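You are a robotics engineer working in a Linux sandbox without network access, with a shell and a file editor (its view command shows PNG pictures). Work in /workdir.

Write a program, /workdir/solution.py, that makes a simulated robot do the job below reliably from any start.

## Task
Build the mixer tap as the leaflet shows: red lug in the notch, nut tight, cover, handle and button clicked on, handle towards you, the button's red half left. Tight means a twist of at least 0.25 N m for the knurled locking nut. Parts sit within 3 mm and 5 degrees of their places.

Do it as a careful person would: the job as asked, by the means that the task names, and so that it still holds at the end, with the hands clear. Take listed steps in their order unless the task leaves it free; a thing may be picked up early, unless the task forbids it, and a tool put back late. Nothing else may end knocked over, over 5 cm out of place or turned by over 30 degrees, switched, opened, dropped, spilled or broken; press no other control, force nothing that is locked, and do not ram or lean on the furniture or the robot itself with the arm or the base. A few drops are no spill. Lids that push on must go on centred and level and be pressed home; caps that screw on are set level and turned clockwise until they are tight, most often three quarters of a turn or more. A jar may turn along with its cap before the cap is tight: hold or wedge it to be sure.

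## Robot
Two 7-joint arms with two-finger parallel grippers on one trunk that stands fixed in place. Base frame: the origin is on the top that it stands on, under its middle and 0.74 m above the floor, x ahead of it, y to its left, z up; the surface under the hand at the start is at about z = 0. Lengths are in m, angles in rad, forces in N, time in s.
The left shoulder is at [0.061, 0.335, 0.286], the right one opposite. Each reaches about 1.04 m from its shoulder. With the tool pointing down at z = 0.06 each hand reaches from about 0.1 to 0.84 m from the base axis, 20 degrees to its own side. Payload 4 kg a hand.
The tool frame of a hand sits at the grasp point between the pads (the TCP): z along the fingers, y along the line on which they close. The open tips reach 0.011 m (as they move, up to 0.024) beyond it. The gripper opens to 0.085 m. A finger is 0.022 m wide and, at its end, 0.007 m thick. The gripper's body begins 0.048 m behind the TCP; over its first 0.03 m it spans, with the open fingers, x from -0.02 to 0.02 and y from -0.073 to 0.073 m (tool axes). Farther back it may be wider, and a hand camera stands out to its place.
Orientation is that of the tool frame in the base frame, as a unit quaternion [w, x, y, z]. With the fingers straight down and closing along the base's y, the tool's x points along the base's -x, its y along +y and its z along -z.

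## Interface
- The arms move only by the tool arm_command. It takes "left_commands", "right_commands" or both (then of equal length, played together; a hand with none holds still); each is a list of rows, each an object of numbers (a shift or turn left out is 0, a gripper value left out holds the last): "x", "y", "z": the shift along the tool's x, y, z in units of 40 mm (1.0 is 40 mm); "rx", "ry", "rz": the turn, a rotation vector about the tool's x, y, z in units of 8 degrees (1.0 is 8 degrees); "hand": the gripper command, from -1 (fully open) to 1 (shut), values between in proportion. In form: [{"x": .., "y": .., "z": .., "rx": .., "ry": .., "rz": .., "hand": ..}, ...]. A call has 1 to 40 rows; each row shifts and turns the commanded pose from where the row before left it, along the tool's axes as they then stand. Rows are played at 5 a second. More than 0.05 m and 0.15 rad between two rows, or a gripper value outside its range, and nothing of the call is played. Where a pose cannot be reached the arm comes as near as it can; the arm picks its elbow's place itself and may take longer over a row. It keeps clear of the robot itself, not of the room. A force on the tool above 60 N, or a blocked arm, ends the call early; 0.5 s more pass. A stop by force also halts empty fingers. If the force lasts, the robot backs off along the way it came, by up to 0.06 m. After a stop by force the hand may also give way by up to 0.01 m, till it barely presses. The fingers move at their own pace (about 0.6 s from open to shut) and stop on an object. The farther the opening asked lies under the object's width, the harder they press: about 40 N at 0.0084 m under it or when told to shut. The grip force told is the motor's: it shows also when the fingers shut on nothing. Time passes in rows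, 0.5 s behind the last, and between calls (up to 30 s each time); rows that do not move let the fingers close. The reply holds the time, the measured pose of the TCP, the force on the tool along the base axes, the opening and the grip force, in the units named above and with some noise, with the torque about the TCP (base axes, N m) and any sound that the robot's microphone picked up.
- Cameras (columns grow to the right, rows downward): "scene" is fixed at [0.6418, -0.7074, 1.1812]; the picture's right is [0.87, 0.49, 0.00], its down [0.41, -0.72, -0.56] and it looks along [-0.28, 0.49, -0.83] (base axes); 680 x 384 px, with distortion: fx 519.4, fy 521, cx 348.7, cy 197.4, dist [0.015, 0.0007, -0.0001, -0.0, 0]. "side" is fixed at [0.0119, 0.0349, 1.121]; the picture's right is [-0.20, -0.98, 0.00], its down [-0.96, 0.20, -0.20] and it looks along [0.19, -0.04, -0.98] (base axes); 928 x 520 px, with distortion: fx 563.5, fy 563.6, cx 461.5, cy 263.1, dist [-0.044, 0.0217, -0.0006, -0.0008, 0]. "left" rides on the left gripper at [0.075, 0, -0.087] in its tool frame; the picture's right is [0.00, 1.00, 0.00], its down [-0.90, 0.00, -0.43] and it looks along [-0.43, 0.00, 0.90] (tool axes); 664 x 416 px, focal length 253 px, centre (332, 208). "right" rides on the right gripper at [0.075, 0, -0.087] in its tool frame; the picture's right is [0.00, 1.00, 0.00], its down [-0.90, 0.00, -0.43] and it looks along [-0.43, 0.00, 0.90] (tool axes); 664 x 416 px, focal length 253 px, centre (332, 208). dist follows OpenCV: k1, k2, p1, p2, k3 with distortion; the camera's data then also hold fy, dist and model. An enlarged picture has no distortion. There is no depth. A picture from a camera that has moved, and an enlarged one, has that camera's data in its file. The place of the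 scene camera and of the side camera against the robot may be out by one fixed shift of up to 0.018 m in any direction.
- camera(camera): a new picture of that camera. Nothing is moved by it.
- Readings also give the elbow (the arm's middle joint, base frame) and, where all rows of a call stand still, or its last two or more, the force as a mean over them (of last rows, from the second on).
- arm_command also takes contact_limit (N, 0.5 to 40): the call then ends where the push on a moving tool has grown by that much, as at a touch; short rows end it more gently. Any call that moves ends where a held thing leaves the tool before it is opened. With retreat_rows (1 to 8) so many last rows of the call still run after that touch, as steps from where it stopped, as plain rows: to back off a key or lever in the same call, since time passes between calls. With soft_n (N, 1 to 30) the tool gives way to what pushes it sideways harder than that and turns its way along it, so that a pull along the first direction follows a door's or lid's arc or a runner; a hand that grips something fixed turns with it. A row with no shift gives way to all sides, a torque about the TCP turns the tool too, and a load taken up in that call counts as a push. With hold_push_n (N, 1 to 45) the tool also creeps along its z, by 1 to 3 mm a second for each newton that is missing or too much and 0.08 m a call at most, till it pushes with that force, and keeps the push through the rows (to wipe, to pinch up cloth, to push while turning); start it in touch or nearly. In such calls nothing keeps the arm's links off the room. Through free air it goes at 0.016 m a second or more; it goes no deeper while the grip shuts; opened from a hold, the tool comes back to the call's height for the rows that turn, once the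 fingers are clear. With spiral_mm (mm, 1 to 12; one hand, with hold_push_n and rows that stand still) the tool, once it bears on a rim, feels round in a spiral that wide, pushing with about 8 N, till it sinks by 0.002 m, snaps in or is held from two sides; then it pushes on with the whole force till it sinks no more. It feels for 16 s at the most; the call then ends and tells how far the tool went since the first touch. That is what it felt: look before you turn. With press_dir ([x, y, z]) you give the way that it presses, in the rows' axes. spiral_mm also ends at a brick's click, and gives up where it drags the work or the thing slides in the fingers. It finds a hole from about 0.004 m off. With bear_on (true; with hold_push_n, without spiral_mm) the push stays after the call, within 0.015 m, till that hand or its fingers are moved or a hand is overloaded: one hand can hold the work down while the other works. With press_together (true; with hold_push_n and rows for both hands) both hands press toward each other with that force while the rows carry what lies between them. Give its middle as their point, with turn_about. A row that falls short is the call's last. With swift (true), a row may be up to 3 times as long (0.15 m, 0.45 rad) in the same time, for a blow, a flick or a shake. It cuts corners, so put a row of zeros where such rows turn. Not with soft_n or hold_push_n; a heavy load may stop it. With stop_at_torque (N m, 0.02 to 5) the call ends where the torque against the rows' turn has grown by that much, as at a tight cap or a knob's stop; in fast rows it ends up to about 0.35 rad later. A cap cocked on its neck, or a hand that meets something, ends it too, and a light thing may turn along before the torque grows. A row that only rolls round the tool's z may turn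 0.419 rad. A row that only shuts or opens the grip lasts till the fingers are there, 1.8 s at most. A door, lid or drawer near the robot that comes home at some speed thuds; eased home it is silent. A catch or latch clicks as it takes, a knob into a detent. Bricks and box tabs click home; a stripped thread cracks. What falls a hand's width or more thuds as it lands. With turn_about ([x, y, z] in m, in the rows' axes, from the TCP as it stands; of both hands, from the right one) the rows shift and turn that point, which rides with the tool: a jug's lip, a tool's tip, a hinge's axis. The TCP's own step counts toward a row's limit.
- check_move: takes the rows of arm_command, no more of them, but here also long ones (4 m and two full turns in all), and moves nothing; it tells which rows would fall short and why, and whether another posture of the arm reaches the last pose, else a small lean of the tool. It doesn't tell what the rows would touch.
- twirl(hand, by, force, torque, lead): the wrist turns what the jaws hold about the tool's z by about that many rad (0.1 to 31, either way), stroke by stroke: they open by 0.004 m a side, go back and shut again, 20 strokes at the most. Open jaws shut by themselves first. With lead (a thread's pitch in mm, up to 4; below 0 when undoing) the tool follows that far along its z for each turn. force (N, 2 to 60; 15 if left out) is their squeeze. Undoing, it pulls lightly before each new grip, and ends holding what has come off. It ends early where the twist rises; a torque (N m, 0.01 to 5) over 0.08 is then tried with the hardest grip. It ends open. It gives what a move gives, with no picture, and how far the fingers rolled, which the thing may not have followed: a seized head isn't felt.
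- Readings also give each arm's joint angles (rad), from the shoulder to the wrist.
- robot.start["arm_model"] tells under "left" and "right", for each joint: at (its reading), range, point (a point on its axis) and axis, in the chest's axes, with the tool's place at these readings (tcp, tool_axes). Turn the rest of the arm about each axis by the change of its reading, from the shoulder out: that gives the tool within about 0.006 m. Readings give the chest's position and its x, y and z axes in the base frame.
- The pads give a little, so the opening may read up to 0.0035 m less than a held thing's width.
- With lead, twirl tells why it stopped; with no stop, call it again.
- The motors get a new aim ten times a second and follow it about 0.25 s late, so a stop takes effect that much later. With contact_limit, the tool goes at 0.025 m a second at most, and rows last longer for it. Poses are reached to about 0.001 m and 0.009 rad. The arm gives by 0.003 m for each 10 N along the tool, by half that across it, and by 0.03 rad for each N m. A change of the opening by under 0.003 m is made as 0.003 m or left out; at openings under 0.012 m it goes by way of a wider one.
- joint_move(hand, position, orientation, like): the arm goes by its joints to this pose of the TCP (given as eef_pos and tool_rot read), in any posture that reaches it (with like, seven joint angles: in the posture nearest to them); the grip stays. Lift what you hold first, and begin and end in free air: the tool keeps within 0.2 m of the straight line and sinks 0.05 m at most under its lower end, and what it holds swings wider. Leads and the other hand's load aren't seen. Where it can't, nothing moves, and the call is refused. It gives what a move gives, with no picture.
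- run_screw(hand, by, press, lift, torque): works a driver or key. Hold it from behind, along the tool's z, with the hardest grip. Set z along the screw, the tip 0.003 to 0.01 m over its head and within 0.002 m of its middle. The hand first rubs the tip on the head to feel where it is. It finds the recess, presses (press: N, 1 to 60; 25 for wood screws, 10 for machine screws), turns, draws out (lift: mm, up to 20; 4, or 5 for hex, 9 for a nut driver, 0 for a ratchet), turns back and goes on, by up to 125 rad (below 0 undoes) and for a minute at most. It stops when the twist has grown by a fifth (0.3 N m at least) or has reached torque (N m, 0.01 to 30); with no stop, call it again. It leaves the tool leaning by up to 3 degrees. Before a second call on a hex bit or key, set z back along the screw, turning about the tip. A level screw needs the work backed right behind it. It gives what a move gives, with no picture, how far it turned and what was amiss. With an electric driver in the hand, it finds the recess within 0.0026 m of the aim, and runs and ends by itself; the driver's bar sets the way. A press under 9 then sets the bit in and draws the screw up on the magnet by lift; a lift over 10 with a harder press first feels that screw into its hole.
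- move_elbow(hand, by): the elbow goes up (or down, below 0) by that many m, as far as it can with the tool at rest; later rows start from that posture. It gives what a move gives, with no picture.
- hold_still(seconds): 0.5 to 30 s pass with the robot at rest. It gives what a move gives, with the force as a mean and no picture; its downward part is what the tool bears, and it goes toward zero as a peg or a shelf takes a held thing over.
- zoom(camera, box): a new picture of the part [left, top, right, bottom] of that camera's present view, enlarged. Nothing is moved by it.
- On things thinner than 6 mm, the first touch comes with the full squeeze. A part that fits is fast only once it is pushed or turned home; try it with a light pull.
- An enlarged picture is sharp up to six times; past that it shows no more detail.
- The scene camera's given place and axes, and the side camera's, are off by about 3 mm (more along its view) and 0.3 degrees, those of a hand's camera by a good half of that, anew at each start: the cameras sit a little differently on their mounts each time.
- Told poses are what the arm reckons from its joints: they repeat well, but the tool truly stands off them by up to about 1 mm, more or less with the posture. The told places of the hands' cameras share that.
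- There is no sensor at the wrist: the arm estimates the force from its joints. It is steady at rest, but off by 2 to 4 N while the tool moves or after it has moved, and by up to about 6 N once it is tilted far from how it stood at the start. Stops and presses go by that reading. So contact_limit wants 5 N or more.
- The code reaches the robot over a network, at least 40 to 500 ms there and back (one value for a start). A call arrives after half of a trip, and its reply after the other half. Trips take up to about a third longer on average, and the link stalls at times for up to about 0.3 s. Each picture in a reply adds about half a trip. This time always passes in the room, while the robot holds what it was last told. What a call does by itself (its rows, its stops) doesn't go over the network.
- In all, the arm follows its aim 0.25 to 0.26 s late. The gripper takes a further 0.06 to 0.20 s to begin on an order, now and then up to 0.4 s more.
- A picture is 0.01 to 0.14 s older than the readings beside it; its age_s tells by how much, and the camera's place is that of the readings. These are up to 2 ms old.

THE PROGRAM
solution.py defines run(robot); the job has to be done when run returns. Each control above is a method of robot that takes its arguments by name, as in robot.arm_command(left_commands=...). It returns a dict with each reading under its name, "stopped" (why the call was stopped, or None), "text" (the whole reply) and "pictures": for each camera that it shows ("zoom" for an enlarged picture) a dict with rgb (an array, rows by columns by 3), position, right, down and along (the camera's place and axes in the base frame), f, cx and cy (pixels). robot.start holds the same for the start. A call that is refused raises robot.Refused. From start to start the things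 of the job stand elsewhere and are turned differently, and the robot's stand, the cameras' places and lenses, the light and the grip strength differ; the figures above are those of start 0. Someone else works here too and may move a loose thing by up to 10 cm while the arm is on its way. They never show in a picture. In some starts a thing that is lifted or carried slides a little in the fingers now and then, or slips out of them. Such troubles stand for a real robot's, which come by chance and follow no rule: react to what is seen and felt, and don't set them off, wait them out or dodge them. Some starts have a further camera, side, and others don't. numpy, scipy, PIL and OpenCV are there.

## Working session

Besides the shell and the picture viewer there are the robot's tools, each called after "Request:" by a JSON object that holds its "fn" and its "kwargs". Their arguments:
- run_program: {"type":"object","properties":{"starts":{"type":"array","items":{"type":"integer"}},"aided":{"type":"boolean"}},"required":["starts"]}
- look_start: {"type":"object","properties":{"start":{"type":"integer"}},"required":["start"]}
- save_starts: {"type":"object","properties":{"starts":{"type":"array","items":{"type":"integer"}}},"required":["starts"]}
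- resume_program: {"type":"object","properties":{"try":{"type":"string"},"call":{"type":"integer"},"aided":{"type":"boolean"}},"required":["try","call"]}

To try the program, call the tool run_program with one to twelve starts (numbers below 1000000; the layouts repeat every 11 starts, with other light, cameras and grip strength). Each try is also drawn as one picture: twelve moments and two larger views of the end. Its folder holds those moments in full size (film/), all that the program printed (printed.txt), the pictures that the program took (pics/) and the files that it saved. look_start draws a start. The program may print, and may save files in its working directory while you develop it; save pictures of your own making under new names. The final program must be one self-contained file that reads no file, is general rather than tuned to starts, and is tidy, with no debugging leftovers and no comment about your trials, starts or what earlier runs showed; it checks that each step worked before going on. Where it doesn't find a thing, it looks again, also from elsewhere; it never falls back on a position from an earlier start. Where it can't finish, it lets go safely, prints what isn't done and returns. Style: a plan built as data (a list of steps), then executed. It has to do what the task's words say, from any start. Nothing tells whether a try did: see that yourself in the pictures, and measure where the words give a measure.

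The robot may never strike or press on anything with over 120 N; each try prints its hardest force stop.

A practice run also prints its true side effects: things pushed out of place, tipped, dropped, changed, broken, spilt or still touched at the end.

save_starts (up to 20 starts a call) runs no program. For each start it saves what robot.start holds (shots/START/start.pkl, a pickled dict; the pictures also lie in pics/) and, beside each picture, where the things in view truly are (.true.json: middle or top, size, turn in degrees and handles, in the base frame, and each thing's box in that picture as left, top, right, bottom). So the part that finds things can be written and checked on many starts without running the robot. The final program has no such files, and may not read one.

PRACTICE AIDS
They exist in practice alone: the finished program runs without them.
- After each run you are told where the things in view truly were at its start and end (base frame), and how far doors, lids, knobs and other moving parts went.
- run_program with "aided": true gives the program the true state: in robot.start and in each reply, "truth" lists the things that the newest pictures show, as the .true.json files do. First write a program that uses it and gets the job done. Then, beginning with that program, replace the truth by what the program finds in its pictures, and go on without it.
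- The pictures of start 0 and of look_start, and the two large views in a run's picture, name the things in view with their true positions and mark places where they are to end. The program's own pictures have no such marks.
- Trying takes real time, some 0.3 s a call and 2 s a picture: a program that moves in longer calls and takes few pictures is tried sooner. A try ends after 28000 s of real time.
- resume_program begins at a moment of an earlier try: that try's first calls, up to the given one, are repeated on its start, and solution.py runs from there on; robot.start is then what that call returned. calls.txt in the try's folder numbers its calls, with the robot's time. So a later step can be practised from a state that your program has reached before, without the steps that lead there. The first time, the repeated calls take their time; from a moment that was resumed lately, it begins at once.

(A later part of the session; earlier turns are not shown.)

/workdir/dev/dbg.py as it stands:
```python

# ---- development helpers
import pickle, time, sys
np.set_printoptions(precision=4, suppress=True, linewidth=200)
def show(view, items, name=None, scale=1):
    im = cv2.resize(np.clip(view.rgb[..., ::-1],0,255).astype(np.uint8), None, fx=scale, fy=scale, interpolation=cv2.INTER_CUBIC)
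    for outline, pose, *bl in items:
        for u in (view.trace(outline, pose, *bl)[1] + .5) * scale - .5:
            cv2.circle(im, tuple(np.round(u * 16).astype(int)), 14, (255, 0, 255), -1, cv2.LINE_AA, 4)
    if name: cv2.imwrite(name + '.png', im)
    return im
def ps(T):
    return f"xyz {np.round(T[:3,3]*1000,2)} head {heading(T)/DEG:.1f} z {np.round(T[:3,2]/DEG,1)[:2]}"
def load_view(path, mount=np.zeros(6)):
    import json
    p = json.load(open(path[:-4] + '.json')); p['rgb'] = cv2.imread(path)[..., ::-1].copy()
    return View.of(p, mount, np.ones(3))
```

View /workdir/my/spots.png

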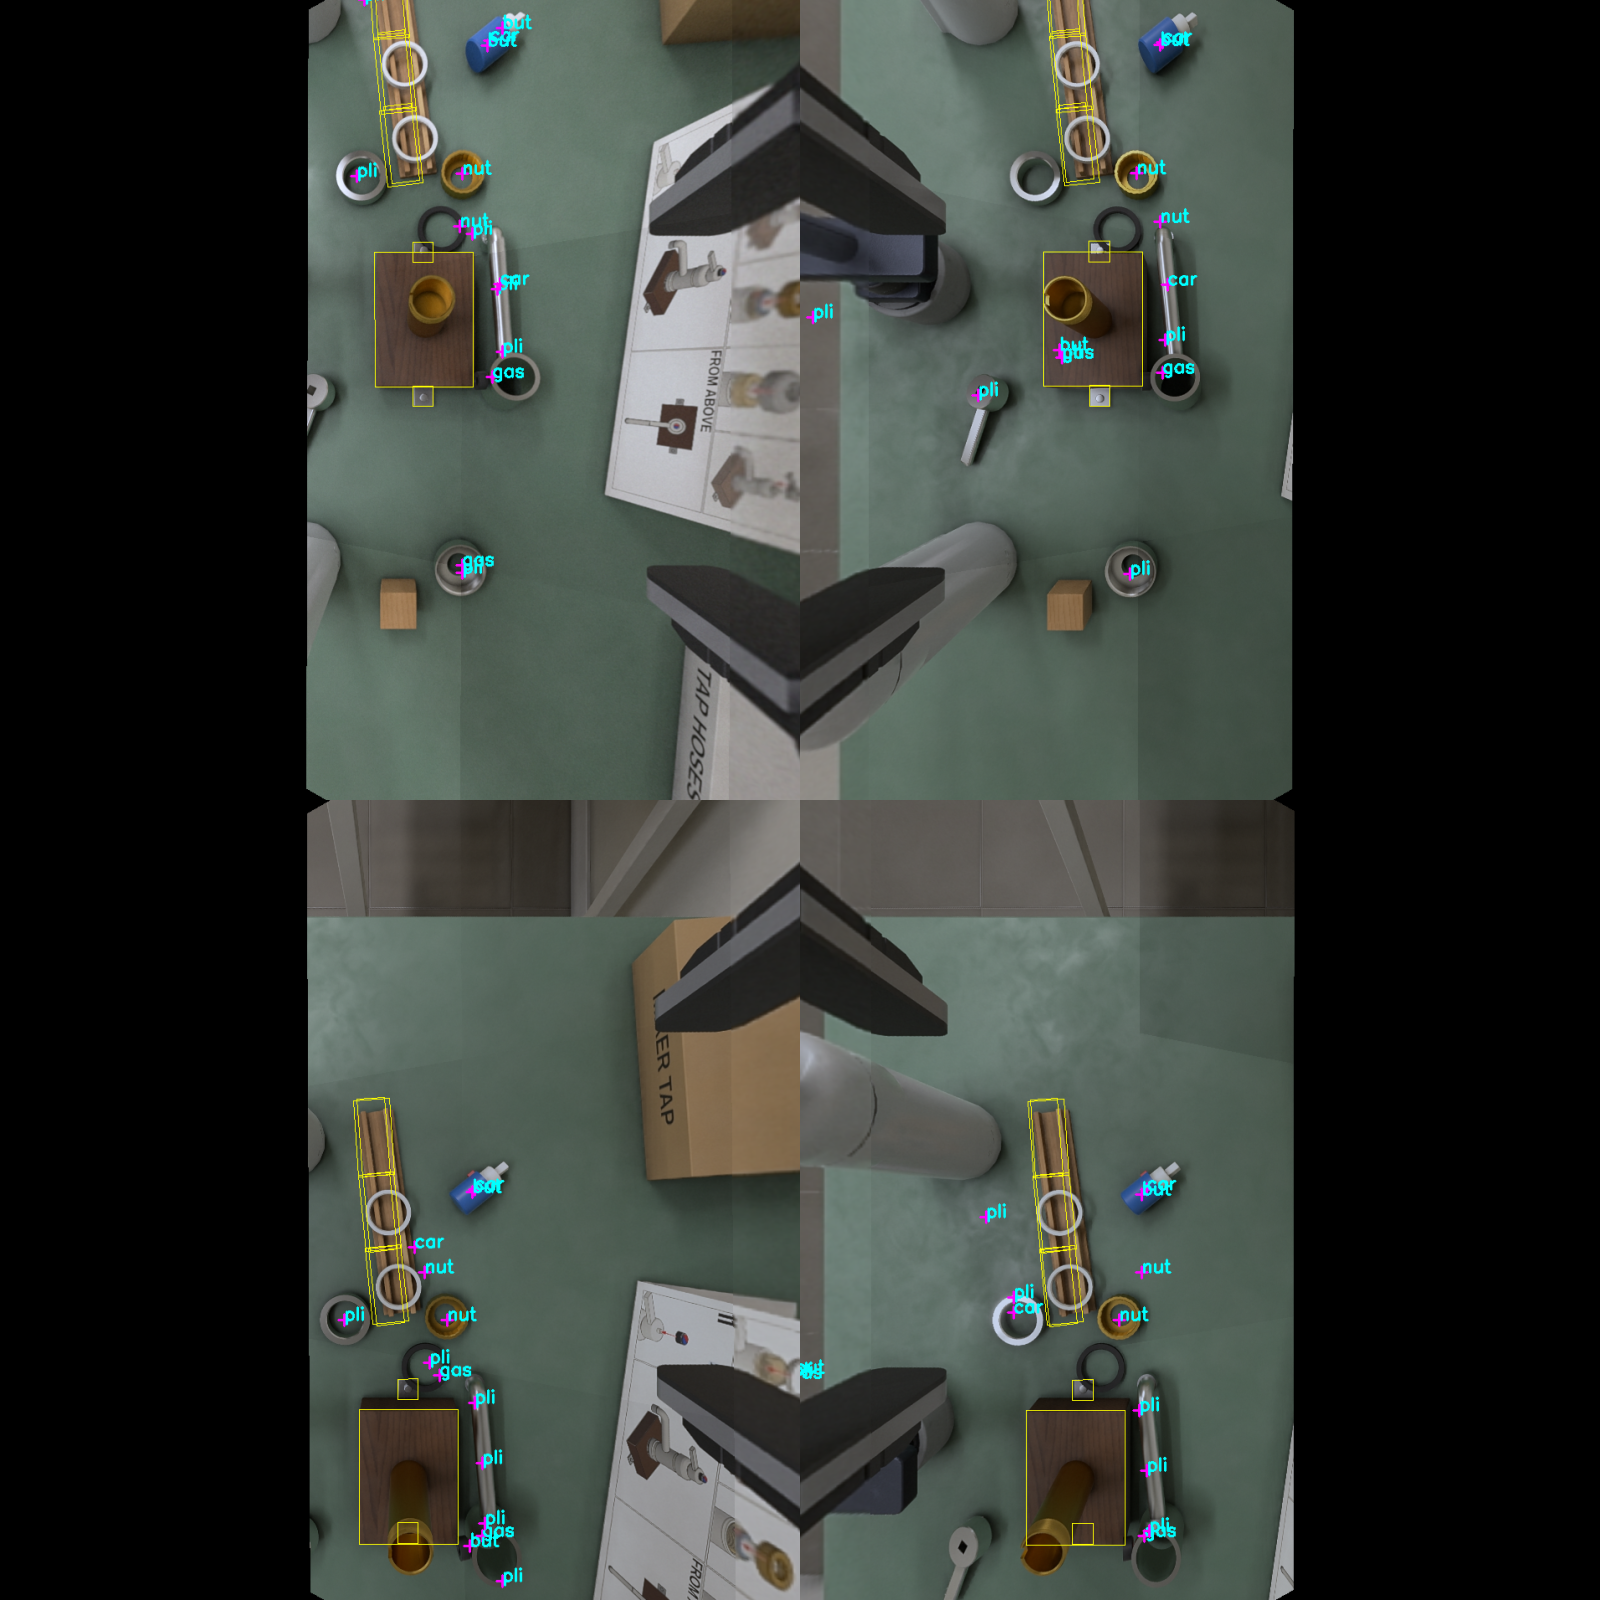

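```bash
cd /workdir && ls && wc -l src/*.py && cat mk.sh build.sh && ls runs | tail -20
```

```text
build.sh
dev
mk.sh
my
pics
runs
shots
solution.py
src
src_bak_ctx5
src_bak_ctx6
src_old1
src_old2
start0
  116 src/10_head.py
   68 src/15_colour.py
  223 src/20_vision.py
  281 src/30_parts.py
  137 src/35_fallen.py
  228 src/40_arm.py
  112 src/50_room.py
   62 src/60_mover.py
  231 src/70_scout.py
   80 src/75_seeker.py
  207 src/80_hands.py
  170 src/85_job.py
   55 src/90_plan.py
 1970 total
#!/bin/bash
# dev build; extra python lines as arguments
cd /workdir; cat src/[1-9]*.py dev/dbg.py dev/hooks.py > solution.py; for l in "$@"; do echo "$l" >> solution.py; done; python3 -m py_compile solution.py && rm -rf __pycache__; python3 -m pyflakes solution.py 2>/dev/null | head
#!/bin/bash
# usage: build.sh files...  -> solution.py
cd /workdir; cat "$@" > solution.py; python3 -m py_compile solution.py && rm -rf __pycache__
046_start51
046_start52
046_start53
046_start54
046_start55
046_start56
046_start57
047_start1
047_start2
047_start3
047_start4
048_start1
048_start2
048_start4
049_start1
050_start2
051_start4
052_start5
052_start7
052_start9
```

```bash
cd /workdir && cat src/10_head.py src/15_colour.py src/20_vision.py
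```

```text
"""Builds the mixer tap of the leaflet with two arms and their hand cameras.

Poses are 4x4 matrices in the base frame. A part's own frame has its origin in the middle of its
underside, z along its axis and x towards its mark: the lug, the spout's nose, the lever, the red half.
"""
from dataclasses import dataclass, replace
from functools import cached_property
from itertools import islice, product

import cv2
import numpy as np
from scipy.optimize import least_squares
from scipy.spatial.transform import Rotation

MM = 1e-3
DEG = np.pi / 180
UP = np.array([0.0, 0.0, 1.0])


class Setback(Exception):
    """A move or a check failed; the step may be tried again."""


class Dropped(Setback):
    """The part isn't in the fingers any more."""


class Missing(Setback):
    """A thing wasn't seen from anywhere."""


# ---------------------------------------------------------------- geometry

def frame(position=(0, 0, 0), rotation=np.eye(3)):
    pose = np.eye(4)
    pose[:3, :3], pose[:3, 3] = rotation, position
    return pose


def twist(six):
    """The pose for a shift (first three values) and a rotation vector (last three)."""
    return frame(six[:3], Rotation.from_rotvec(six[3:]).as_matrix())


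def spin(axis, angle):
    """Rotation matrices about axis 0, 1 or 2, for one angle or an array of them."""
    angle = np.asarray(angle, float)
    i, j = (axis + 1) % 3, (axis + 2) % 3
    matrix = np.zeros(angle.shape + (3, 3))
    matrix[..., axis, axis] = 1
    matrix[..., i, i] = matrix[..., j, j] = np.cos(angle)
    matrix[..., j, i], matrix[..., i, j] = np.sin(angle), -np.sin(angle)
    return matrix


def turned(angle, axis=2):
    return frame(rotation=spin(axis, angle))


def raised(pose, height):
    return frame(UP * height) @ pose


def at_least(poses, height):
    lifted = np.array(poses)
    lifted[..., 2, 3] = np.maximum(lifted[..., 2, 3], height)
    return lifted


def carried(pose, points):
    return np.atleast_2d(points) @ np.swapaxes(pose[..., :3, :3], -1, -2) + pose[..., None, :3, 3]


def unit(vectors):
    return vectors / np.maximum(np.linalg.norm(vectors, axis=-1, keepdims=True), 1e-12)


def wrapped(angle, period=2 * np.pi):
    return (angle + period / 2) % period - period / 2


def heading(pose):
    return np.arctan2(pose[1, 0], pose[0, 0])


def tilt(pose):
    return np.arccos(np.clip(pose[2, 2], -1, 1))


def apart(a, b):
    """Distance and angle between two poses."""
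    return np.linalg.norm(a[:3, 3] - b[:3, 3]), Rotation.from_matrix(a[:3, :3].T @ b[:3, :3]).magnitude()


def halfway(a, b):
    return frame((a[:3, 3] + b[:3, 3]) / 2, Rotation.from_matrix([a[:3, :3], b[:3, :3]]).mean().as_matrix())


def circle(radius, height=0.0, count=72):
    angles = np.linspace(0, 2 * np.pi, count, endpoint=False)
    return np.column_stack([radius * np.cos(angles), radius * np.sin(angles), np.full(count, height)])


def hands_down(places, yaws, pitches=0.0):
    """Poses of the tool pointing down, its camera on the side given by the yaw; the pitch leans the wrist away from it."""
    rotations = spin(2, yaws) @ np.diag([1.0, -1.0, -1.0]) @ spin(1, pitches)
    poses = np.zeros(np.broadcast_shapes(rotations.shape[:-2], np.shape(places)[:-1]) + (4, 4))
    poses[..., :3, :3], poses[..., :3, 3], poses[..., 3, 3] = rotations, places, 1
    return poses


def grid(*values):
    """Every combination of the values, one array for each."""
    return [axis.ravel() for axis in np.meshgrid(*values, indexing="ij")]


# ---------------------------------------------------------------- colours

TABLE_COLOUR = np.array([84.0, 100.0, 89.5])


def hues(colours):
    """By how much green outweighs red, and blue (log ratios)."""
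    logs = np.log(colours + 4)
    return logs[..., 1] - logs[..., 0], logs[..., 1] - logs[..., 2]


def ramp(values, zero, one):
    return np.clip((values - zero) / (one - zero), 0, 1)


def colour_gain(rgb, otherwise):
    """The gain that gives the green table its standard colour, if enough of it is in the picture."""
    smooth = cv2.GaussianBlur(rgb.astype(np.float32), (0, 0), 1.5)
    a, b = hues(smooth)
    green = (a > 0) & (b > 0) & (a + b > 0.23) & (a + b < 0.6) & (smooth[..., 1] > 45)
    return TABLE_COLOUR / np.median(smooth[green], axis=0) if green.mean() > 0.1 else otherwise


def table(colours):
    a, b = hues(colours)
    return ramp(np.hypot(np.minimum(a - 0.17, (a - 0.17) / 2), (b - 0.11) / 1.5), 0.11, 0.06) * ramp(b, 0.03, 0.06)


def steel(colours):
    a, b = hues(colours)
    return ramp(np.hypot(a, b / 1.5), 0.25, 0.15) * (1 - table(colours)) * (colours[..., 1] > 0)


def white(colours):
    return steel(colours) * ramp(colours[..., 1], 90, 140)


def black(colours):
    return steel(colours) * ramp(colours[..., 1], 110, 80)


def brass(colours):
    a, b = hues(colours)
    return ramp(b, 0.06, 0.2) * ramp(a, 0.12, 0.04)


def yellow(colours):
    return brass(colours) * ramp(hues(colours)[1], 0.5, 0.75)


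def wood(colours):
    a, b = hues(colours)
    return ramp(b, 0.04, 0.14) * ramp(a, -0.03, -0.15)


def no_wood(colours):
    return 1 - wood(colours)


def red(colours):
    a, b = hues(colours)
    return ramp(-a - np.maximum(b, 0), 0.1, 0.5)


def blue(colours):
    return ramp(-hues(colours)[1], 0.05, 0.3)


# ---------------------------------------------------------------- pictures and edge fitting

ALL, NEAR, FAR = 0, 0.2, -0.6      # arcs of a circle, by the cosine of their ends' angle from the camera's side


@dataclass(frozen=True)
class Outline:
    """The edges that a thing shows, in its own frame and in mm."""
    circles: tuple = ()     # radius, height and the arc that shows
    rods: tuple = ()        # radius and end points of cylinders, which show their silhouettes
    lines: tuple = ()       # pairs of end points
    profile: tuple = ()     # radius and height of the corners of a round body that hides the edges behind it

    @classmethod
    def of_body(cls, *profile, rods=(), lines=()):
        """All edges of a round body, to be seen from any side; the profile runs upward on its outer walls."""
        walls = tuple((radius, (0, 0, low), (0, 0, high)) for (radius, low), (next_radius, high) in zip(profile, profile[1:])
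                      if radius == next_radius and high > low)
        return cls(tuple((radius, height, ALL) for radius, height in profile if radius), walls + rods, lines, profile)

    @cached_property
    def section(self):
        """The inside of the body, by height and radius, in cells of 0.2 mm."""
        corners = np.round(np.array(self.profile) * 5).astype(np.int32) + (0, 1)
        section = cv2.fillPoly(np.zeros(corners.max(0)[::-1] + 2, np.uint8), [corners], 1)
        return cv2.erode(section, np.ones((5, 5))) > 0

    def hides(self, points, eye):
        sights = (points[:, None] / MM + unit(eye - points)[:, None] * np.arange(0.8, 70, 1.6)[:, None]) * 5
        rows, columns = np.array(self.section.shape) - 1
        return self.section[np.clip(sights[..., 2] + 1.5, 0, rows).astype(int),
                            np.minimum(np.hypot(sights[..., 0], sights[..., 1]) + 0.5, columns).astype(int)].any(1)

    def seen_from(self, eye):
        """Points on the edges and their tangents, for a camera at eye."""
        points, tangents = [], []
        for radius, height, side in self.circles:
            ring = circle(radius * MM, height * MM, int(np.clip(3.5 * radius, 24, 84)))
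            ring = ring[np.sign(side) * (unit(ring[:, :2]) @ unit(eye[:2])) >= abs(side)]
            points.append(ring)
            tangents.append(unit(np.cross(UP, ring)))
        lines = [np.array(line) * MM for line in self.lines]
        for radius, *ends in self.rods:
            ends = np.array(ends) * MM
            axis = unit(ends[1] - ends[0])
            sight = eye - ends[0] - axis * ((eye - ends[0]) @ axis)
            share = radius * MM / np.linalg.norm(sight)
            for sign in (-1, 1) if share < 0.5 else ():
                normal = share * unit(sight) + sign * np.sqrt(1 - share ** 2) * np.cross(axis, unit(sight))
                lines.append(ends + radius * MM * normal)
        for start, end in lines:
            count = int(np.clip(np.linalg.norm(end - start) / MM, 4, 30))
            points.append(np.linspace(start, end, count))
            tangents.append(np.tile(unit(end - start), (count, 1)))
        points, tangents = np.vstack(points), np.vstack(tangents)
        shown = ~self.hides(points, eye) if self.profile else slice(None)
        return points[shown], tangents[shown]


class View:
    """An undistorted picture and the pose of the camera that took it."""

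    def __init__(self, rgb, pose, f, centre):
        self.rgb, self.pose, self.f, self.centre = rgb, pose, f, np.array(centre, float)
        self.eye, self.size = pose[:3, 3], np.array(rgb.shape[1::-1])

    @classmethod
    def of(cls, picture, mount, gain):
        axes = Rotation.from_matrix(np.column_stack([picture[key] for key in ("right", "down", "along")]))
        pose = frame(picture["position"], axes.as_matrix()) @ twist(mount)
        return cls((picture["rgb"] * gain).astype(np.float32), pose, picture["f"], (picture["cx"], picture["cy"]))

    @classmethod
    def from_above(cls, views, pixel=MM):
        """Joins pictures from one place into one that looks straight down, where level circles are round."""
        eye = views[0].eye
        half = int(1.3 * eye[2] / pixel)
        whole = cls(np.zeros((2 * half, 2 * half, 3), np.float32), hands_down(eye, 0), eye[2] / pixel, (half, half))
        for view in views:
            warp = view.lens @ view.pose[:3, :3].T @ whole.pose[:3, :3] @ np.linalg.inv(whole.lens)
            cv2.warpPerspective(view.rgb, warp, whole.rgb.shape[:2], whole.rgb,
                                cv2.INTER_LINEAR | cv2.WARP_INVERSE_MAP, cv2.BORDER_TRANSPARENT)
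        return whole

    def shrunk(self, factor):
        rgb = cv2.resize(self.rgb, None, fx=factor, fy=factor, interpolation=cv2.INTER_AREA)
        return View(rgb, self.pose, self.f * factor, (self.centre + 0.5) * factor - 0.5)

    @property
    def lens(self):
        return np.array([[self.f, 0, self.centre[0]], [0, self.f, self.centre[1]], [0, 0, 1]])

    def project(self, points):
        local = (np.asarray(points) - self.eye) @ self.pose[:3, :3]
        return self.centre + self.f * local[..., :2] / np.maximum(local[..., 2:], 1e-3)

    def ray(self, pixels):
        flat = (np.asarray(pixels, float) - self.centre) / self.f
        return np.concatenate([flat, np.ones(flat.shape[:-1] + (1,))], axis=-1) @ self.pose[:3, :3].T

    def on_level(self, pixels, height):
        rays = self.ray(pixels)
        return self.eye + rays * (height - self.eye[2]) / rays[..., 2:]

    def holds(self, pixels, margin=2):
        return np.all((pixels >= margin) & (pixels < self.size - margin), axis=-1)

    def sample(self, image, pixels):
        flat = np.asarray(pixels, np.float32).reshape(-1, np.shape(pixels)[-2], 2)
        values = cv2.remap(image, flat, None, cv2.INTER_LINEAR)
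        return values.reshape(np.shape(pixels)[:-1] + image.shape[2:])

    def colours(self, points):
        return self.sample(self.smooth, self.project(points))

    @cached_property
    def smooth(self):
        return cv2.GaussianBlur(self.rgb, (0, 0), 1.0)

    @cached_property
    def bare(self):
        return table(self.smooth)

    @cached_property
    def slopes(self):
        """The colour gradients along the columns and rows, in units of the picture's grain."""
        level = np.sqrt(self.smooth + 8)
        across, down = cv2.Sobel(level, cv2.CV_32F, 1, 0), cv2.Sobel(level, cv2.CV_32F, 0, 1)
        size = np.sqrt((across ** 2 + down ** 2).sum(-1))
        grain = max(np.percentile(size[size > 0], 35), 0.1)
        return across / grain, down / grain

    @cached_property
    def directions(self):
        """Cosine and sine of twice the edge direction, fading to zero where there is no edge."""
        across, down = self.slopes
        xx, yy, xy = (across ** 2).sum(-1), (down ** 2).sum(-1), (across * down).sum(-1)
        return cv2.GaussianBlur(np.dstack([xx - yy, 2 * xy]) / (xx + yy + 16)[..., None], (0, 0), 0.8)

    def passes(self, points, tube):
        """Whether the lines of sight to the points miss an upright tube, given as x, y, top and radius."""
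        rays = self.eye - points
        below = (tube[2] - points[:, 2]) / rays[:, 2]
        nearest = np.clip(((tube[:2] - points[:, :2]) * rays[:, :2]).sum(1) / (rays[:, :2] ** 2).sum(1), 0, below)
        return (below < 0) | (np.linalg.norm((points + nearest[:, None] * rays)[:, :2] - tube[:2], axis=1) > tube[3])

    def trace(self, outline, pose, tube=None):
        """The outline's points in view, their pixels, the normals there, and how many points aren't behind the tube."""
        points, tangents = outline.seen_from(np.linalg.solve(pose, np.append(self.eye, 1))[:3])
        points = carried(pose, points)
        pixels = self.project(points)
        along = unit(self.project(points + tangents @ pose[:3, :3].T * 1e-4) - pixels)
        unhidden = np.ones(len(points), bool) if tube is None else self.passes(points, tube)
        shown = self.holds(pixels) & unhidden
        return points[shown], pixels[shown], along[shown, ::-1] * [1, -1], unhidden.sum()

    def agreement(self, pixels, normals, span):
        """How well edges with these normals meet the picture's, summed, for each shift of up to span pixels."""
        padded = cv2.copyMakeBorder(self.directions, *[span + 1] * 4, cv2.BORDER_CONSTANT)
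        windows = np.lib.stride_tricks.sliding_window_view(padded[1:, 1:], (2 * span + 1,) * 2, axis=(0, 1))
        doubled = np.column_stack([normals[:, 0] ** 2 - normals[:, 1] ** 2, 2 * normals[:, 0] * normals[:, 1]])
        score = np.zeros(windows.shape[3:], np.float32)
        for (column, row), (cosine, sine) in zip(np.round(pixels).astype(int).tolist(), doubled.tolist()):
            score += cosine * windows[row, column, 0] + sine * windows[row, column, 1]
        return score

    def nearest_edges(self, pixels, normals, span):
        """For each pixel, the offset along its normal to the likeliest edge, and the trust in it (0 to 1)."""
        steps = np.arange(-span - 0.5, span + 1, 0.5)
        probes = pixels[:, None] + steps[:, None] * normals[:, None]
        across, down = (self.sample(slope, probes) for slope in self.slopes)
        nx, ny = normals[:, None, :1], normals[:, None, 1:]
        strength = np.linalg.norm(across * nx + down * ny, axis=-1)
        sideways = np.linalg.norm(down * nx - across * ny, axis=-1)
        before, middle, after = strength[:, :-2], strength[:, 1:-1], strength[:, 2:]
        trust = (middle >= before) * (middle > after) * middle ** 2 / (middle ** 2 + 4 * sideways[:, 1:-1] ** 2 + 9)
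        best = np.arange(len(pixels)), np.argmax(trust * np.exp(-0.5 * (steps[1:-1] / span) ** 2), axis=1)
        bend = np.minimum(before[best] - 2 * middle[best] + after[best], -1e-6)
        return steps[1:-1][best[1]] + np.clip(0.25 * (before[best] - after[best]) / bend, -0.5, 0.5), trust[best]


def scan(view, outline, guesses, reach, level=True, tube=None):
    """The guess, shifted by up to reach across the line of sight (or on its level), that best meets the edges."""
    span = int(np.ceil(reach * view.f / np.linalg.norm(guesses[0][:3, 3] - view.eye)))
    best = (-np.inf, guesses[0])
    for guess in guesses:
        points, pixels, normals, count = view.trace(outline, guess, tube)
        if len(points) < 10:
            continue
        _, top, _, where = cv2.minMaxLoc(view.agreement(pixels, normals, span) / count)
        if top > best[0]:
            middle = points.mean(0)
            pixel = view.project(middle) + np.array(where) - span
            moved = (view.on_level(pixel, middle[2]) if level
                     else view.eye + view.ray(pixel) * ((middle - view.eye) @ view.pose[:3, 2]))
            best = (top, frame(moved - middle) @ guess)
    return best[1]


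def refine(views, outline, pose, doubt, tube=None, axes=np.eye(3)):
    """Fits the pose to the edges; doubt holds the spread of its shift along the axes and of its turn about them.

    Returns the pose and the share of the outline that lies on an edge.
    """
    both = np.kron(np.eye(2), axes)
    stiffness, change = both @ np.diag(1 / np.asarray(doubt, float) ** 2) @ both.T, np.zeros(6)
    for span in (4, 4, 3, 3, 2, 2, 2, 1.5):
        traces = [view.trace(outline, pose, tube)[:3] for view in views]
        if min(len(points) for points, _, _ in traces) < 10:
            return pose, 0.0
        pivot, equations = traces[0][0].mean(0), []
        for view, (points, pixels, normals) in zip(views, traces):
            pull = np.stack([((view.project(points + step) - pixels) * normals).sum(-1) / 1e-5
                             for step in np.eye(3) * 1e-5], axis=-1)
            equations.append((np.hstack([pull, np.cross(points - pivot, pull)]), *view.nearest_edges(pixels, normals, span)))
        rows, offsets, trust = (np.concatenate(each) for each in zip(*equations))
        weighted = rows.T * (trust / (1 + (3 * offsets / span) ** 2))
        step = np.linalg.solve(weighted @ rows + stiffness, weighted @ offsets - stiffness @ change)
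        change += step
        pose = frame(pivot) @ twist(step) @ frame(-pivot) @ pose
    return pose, float(np.mean(trust * (np.abs(offsets) < 1.2)))
```

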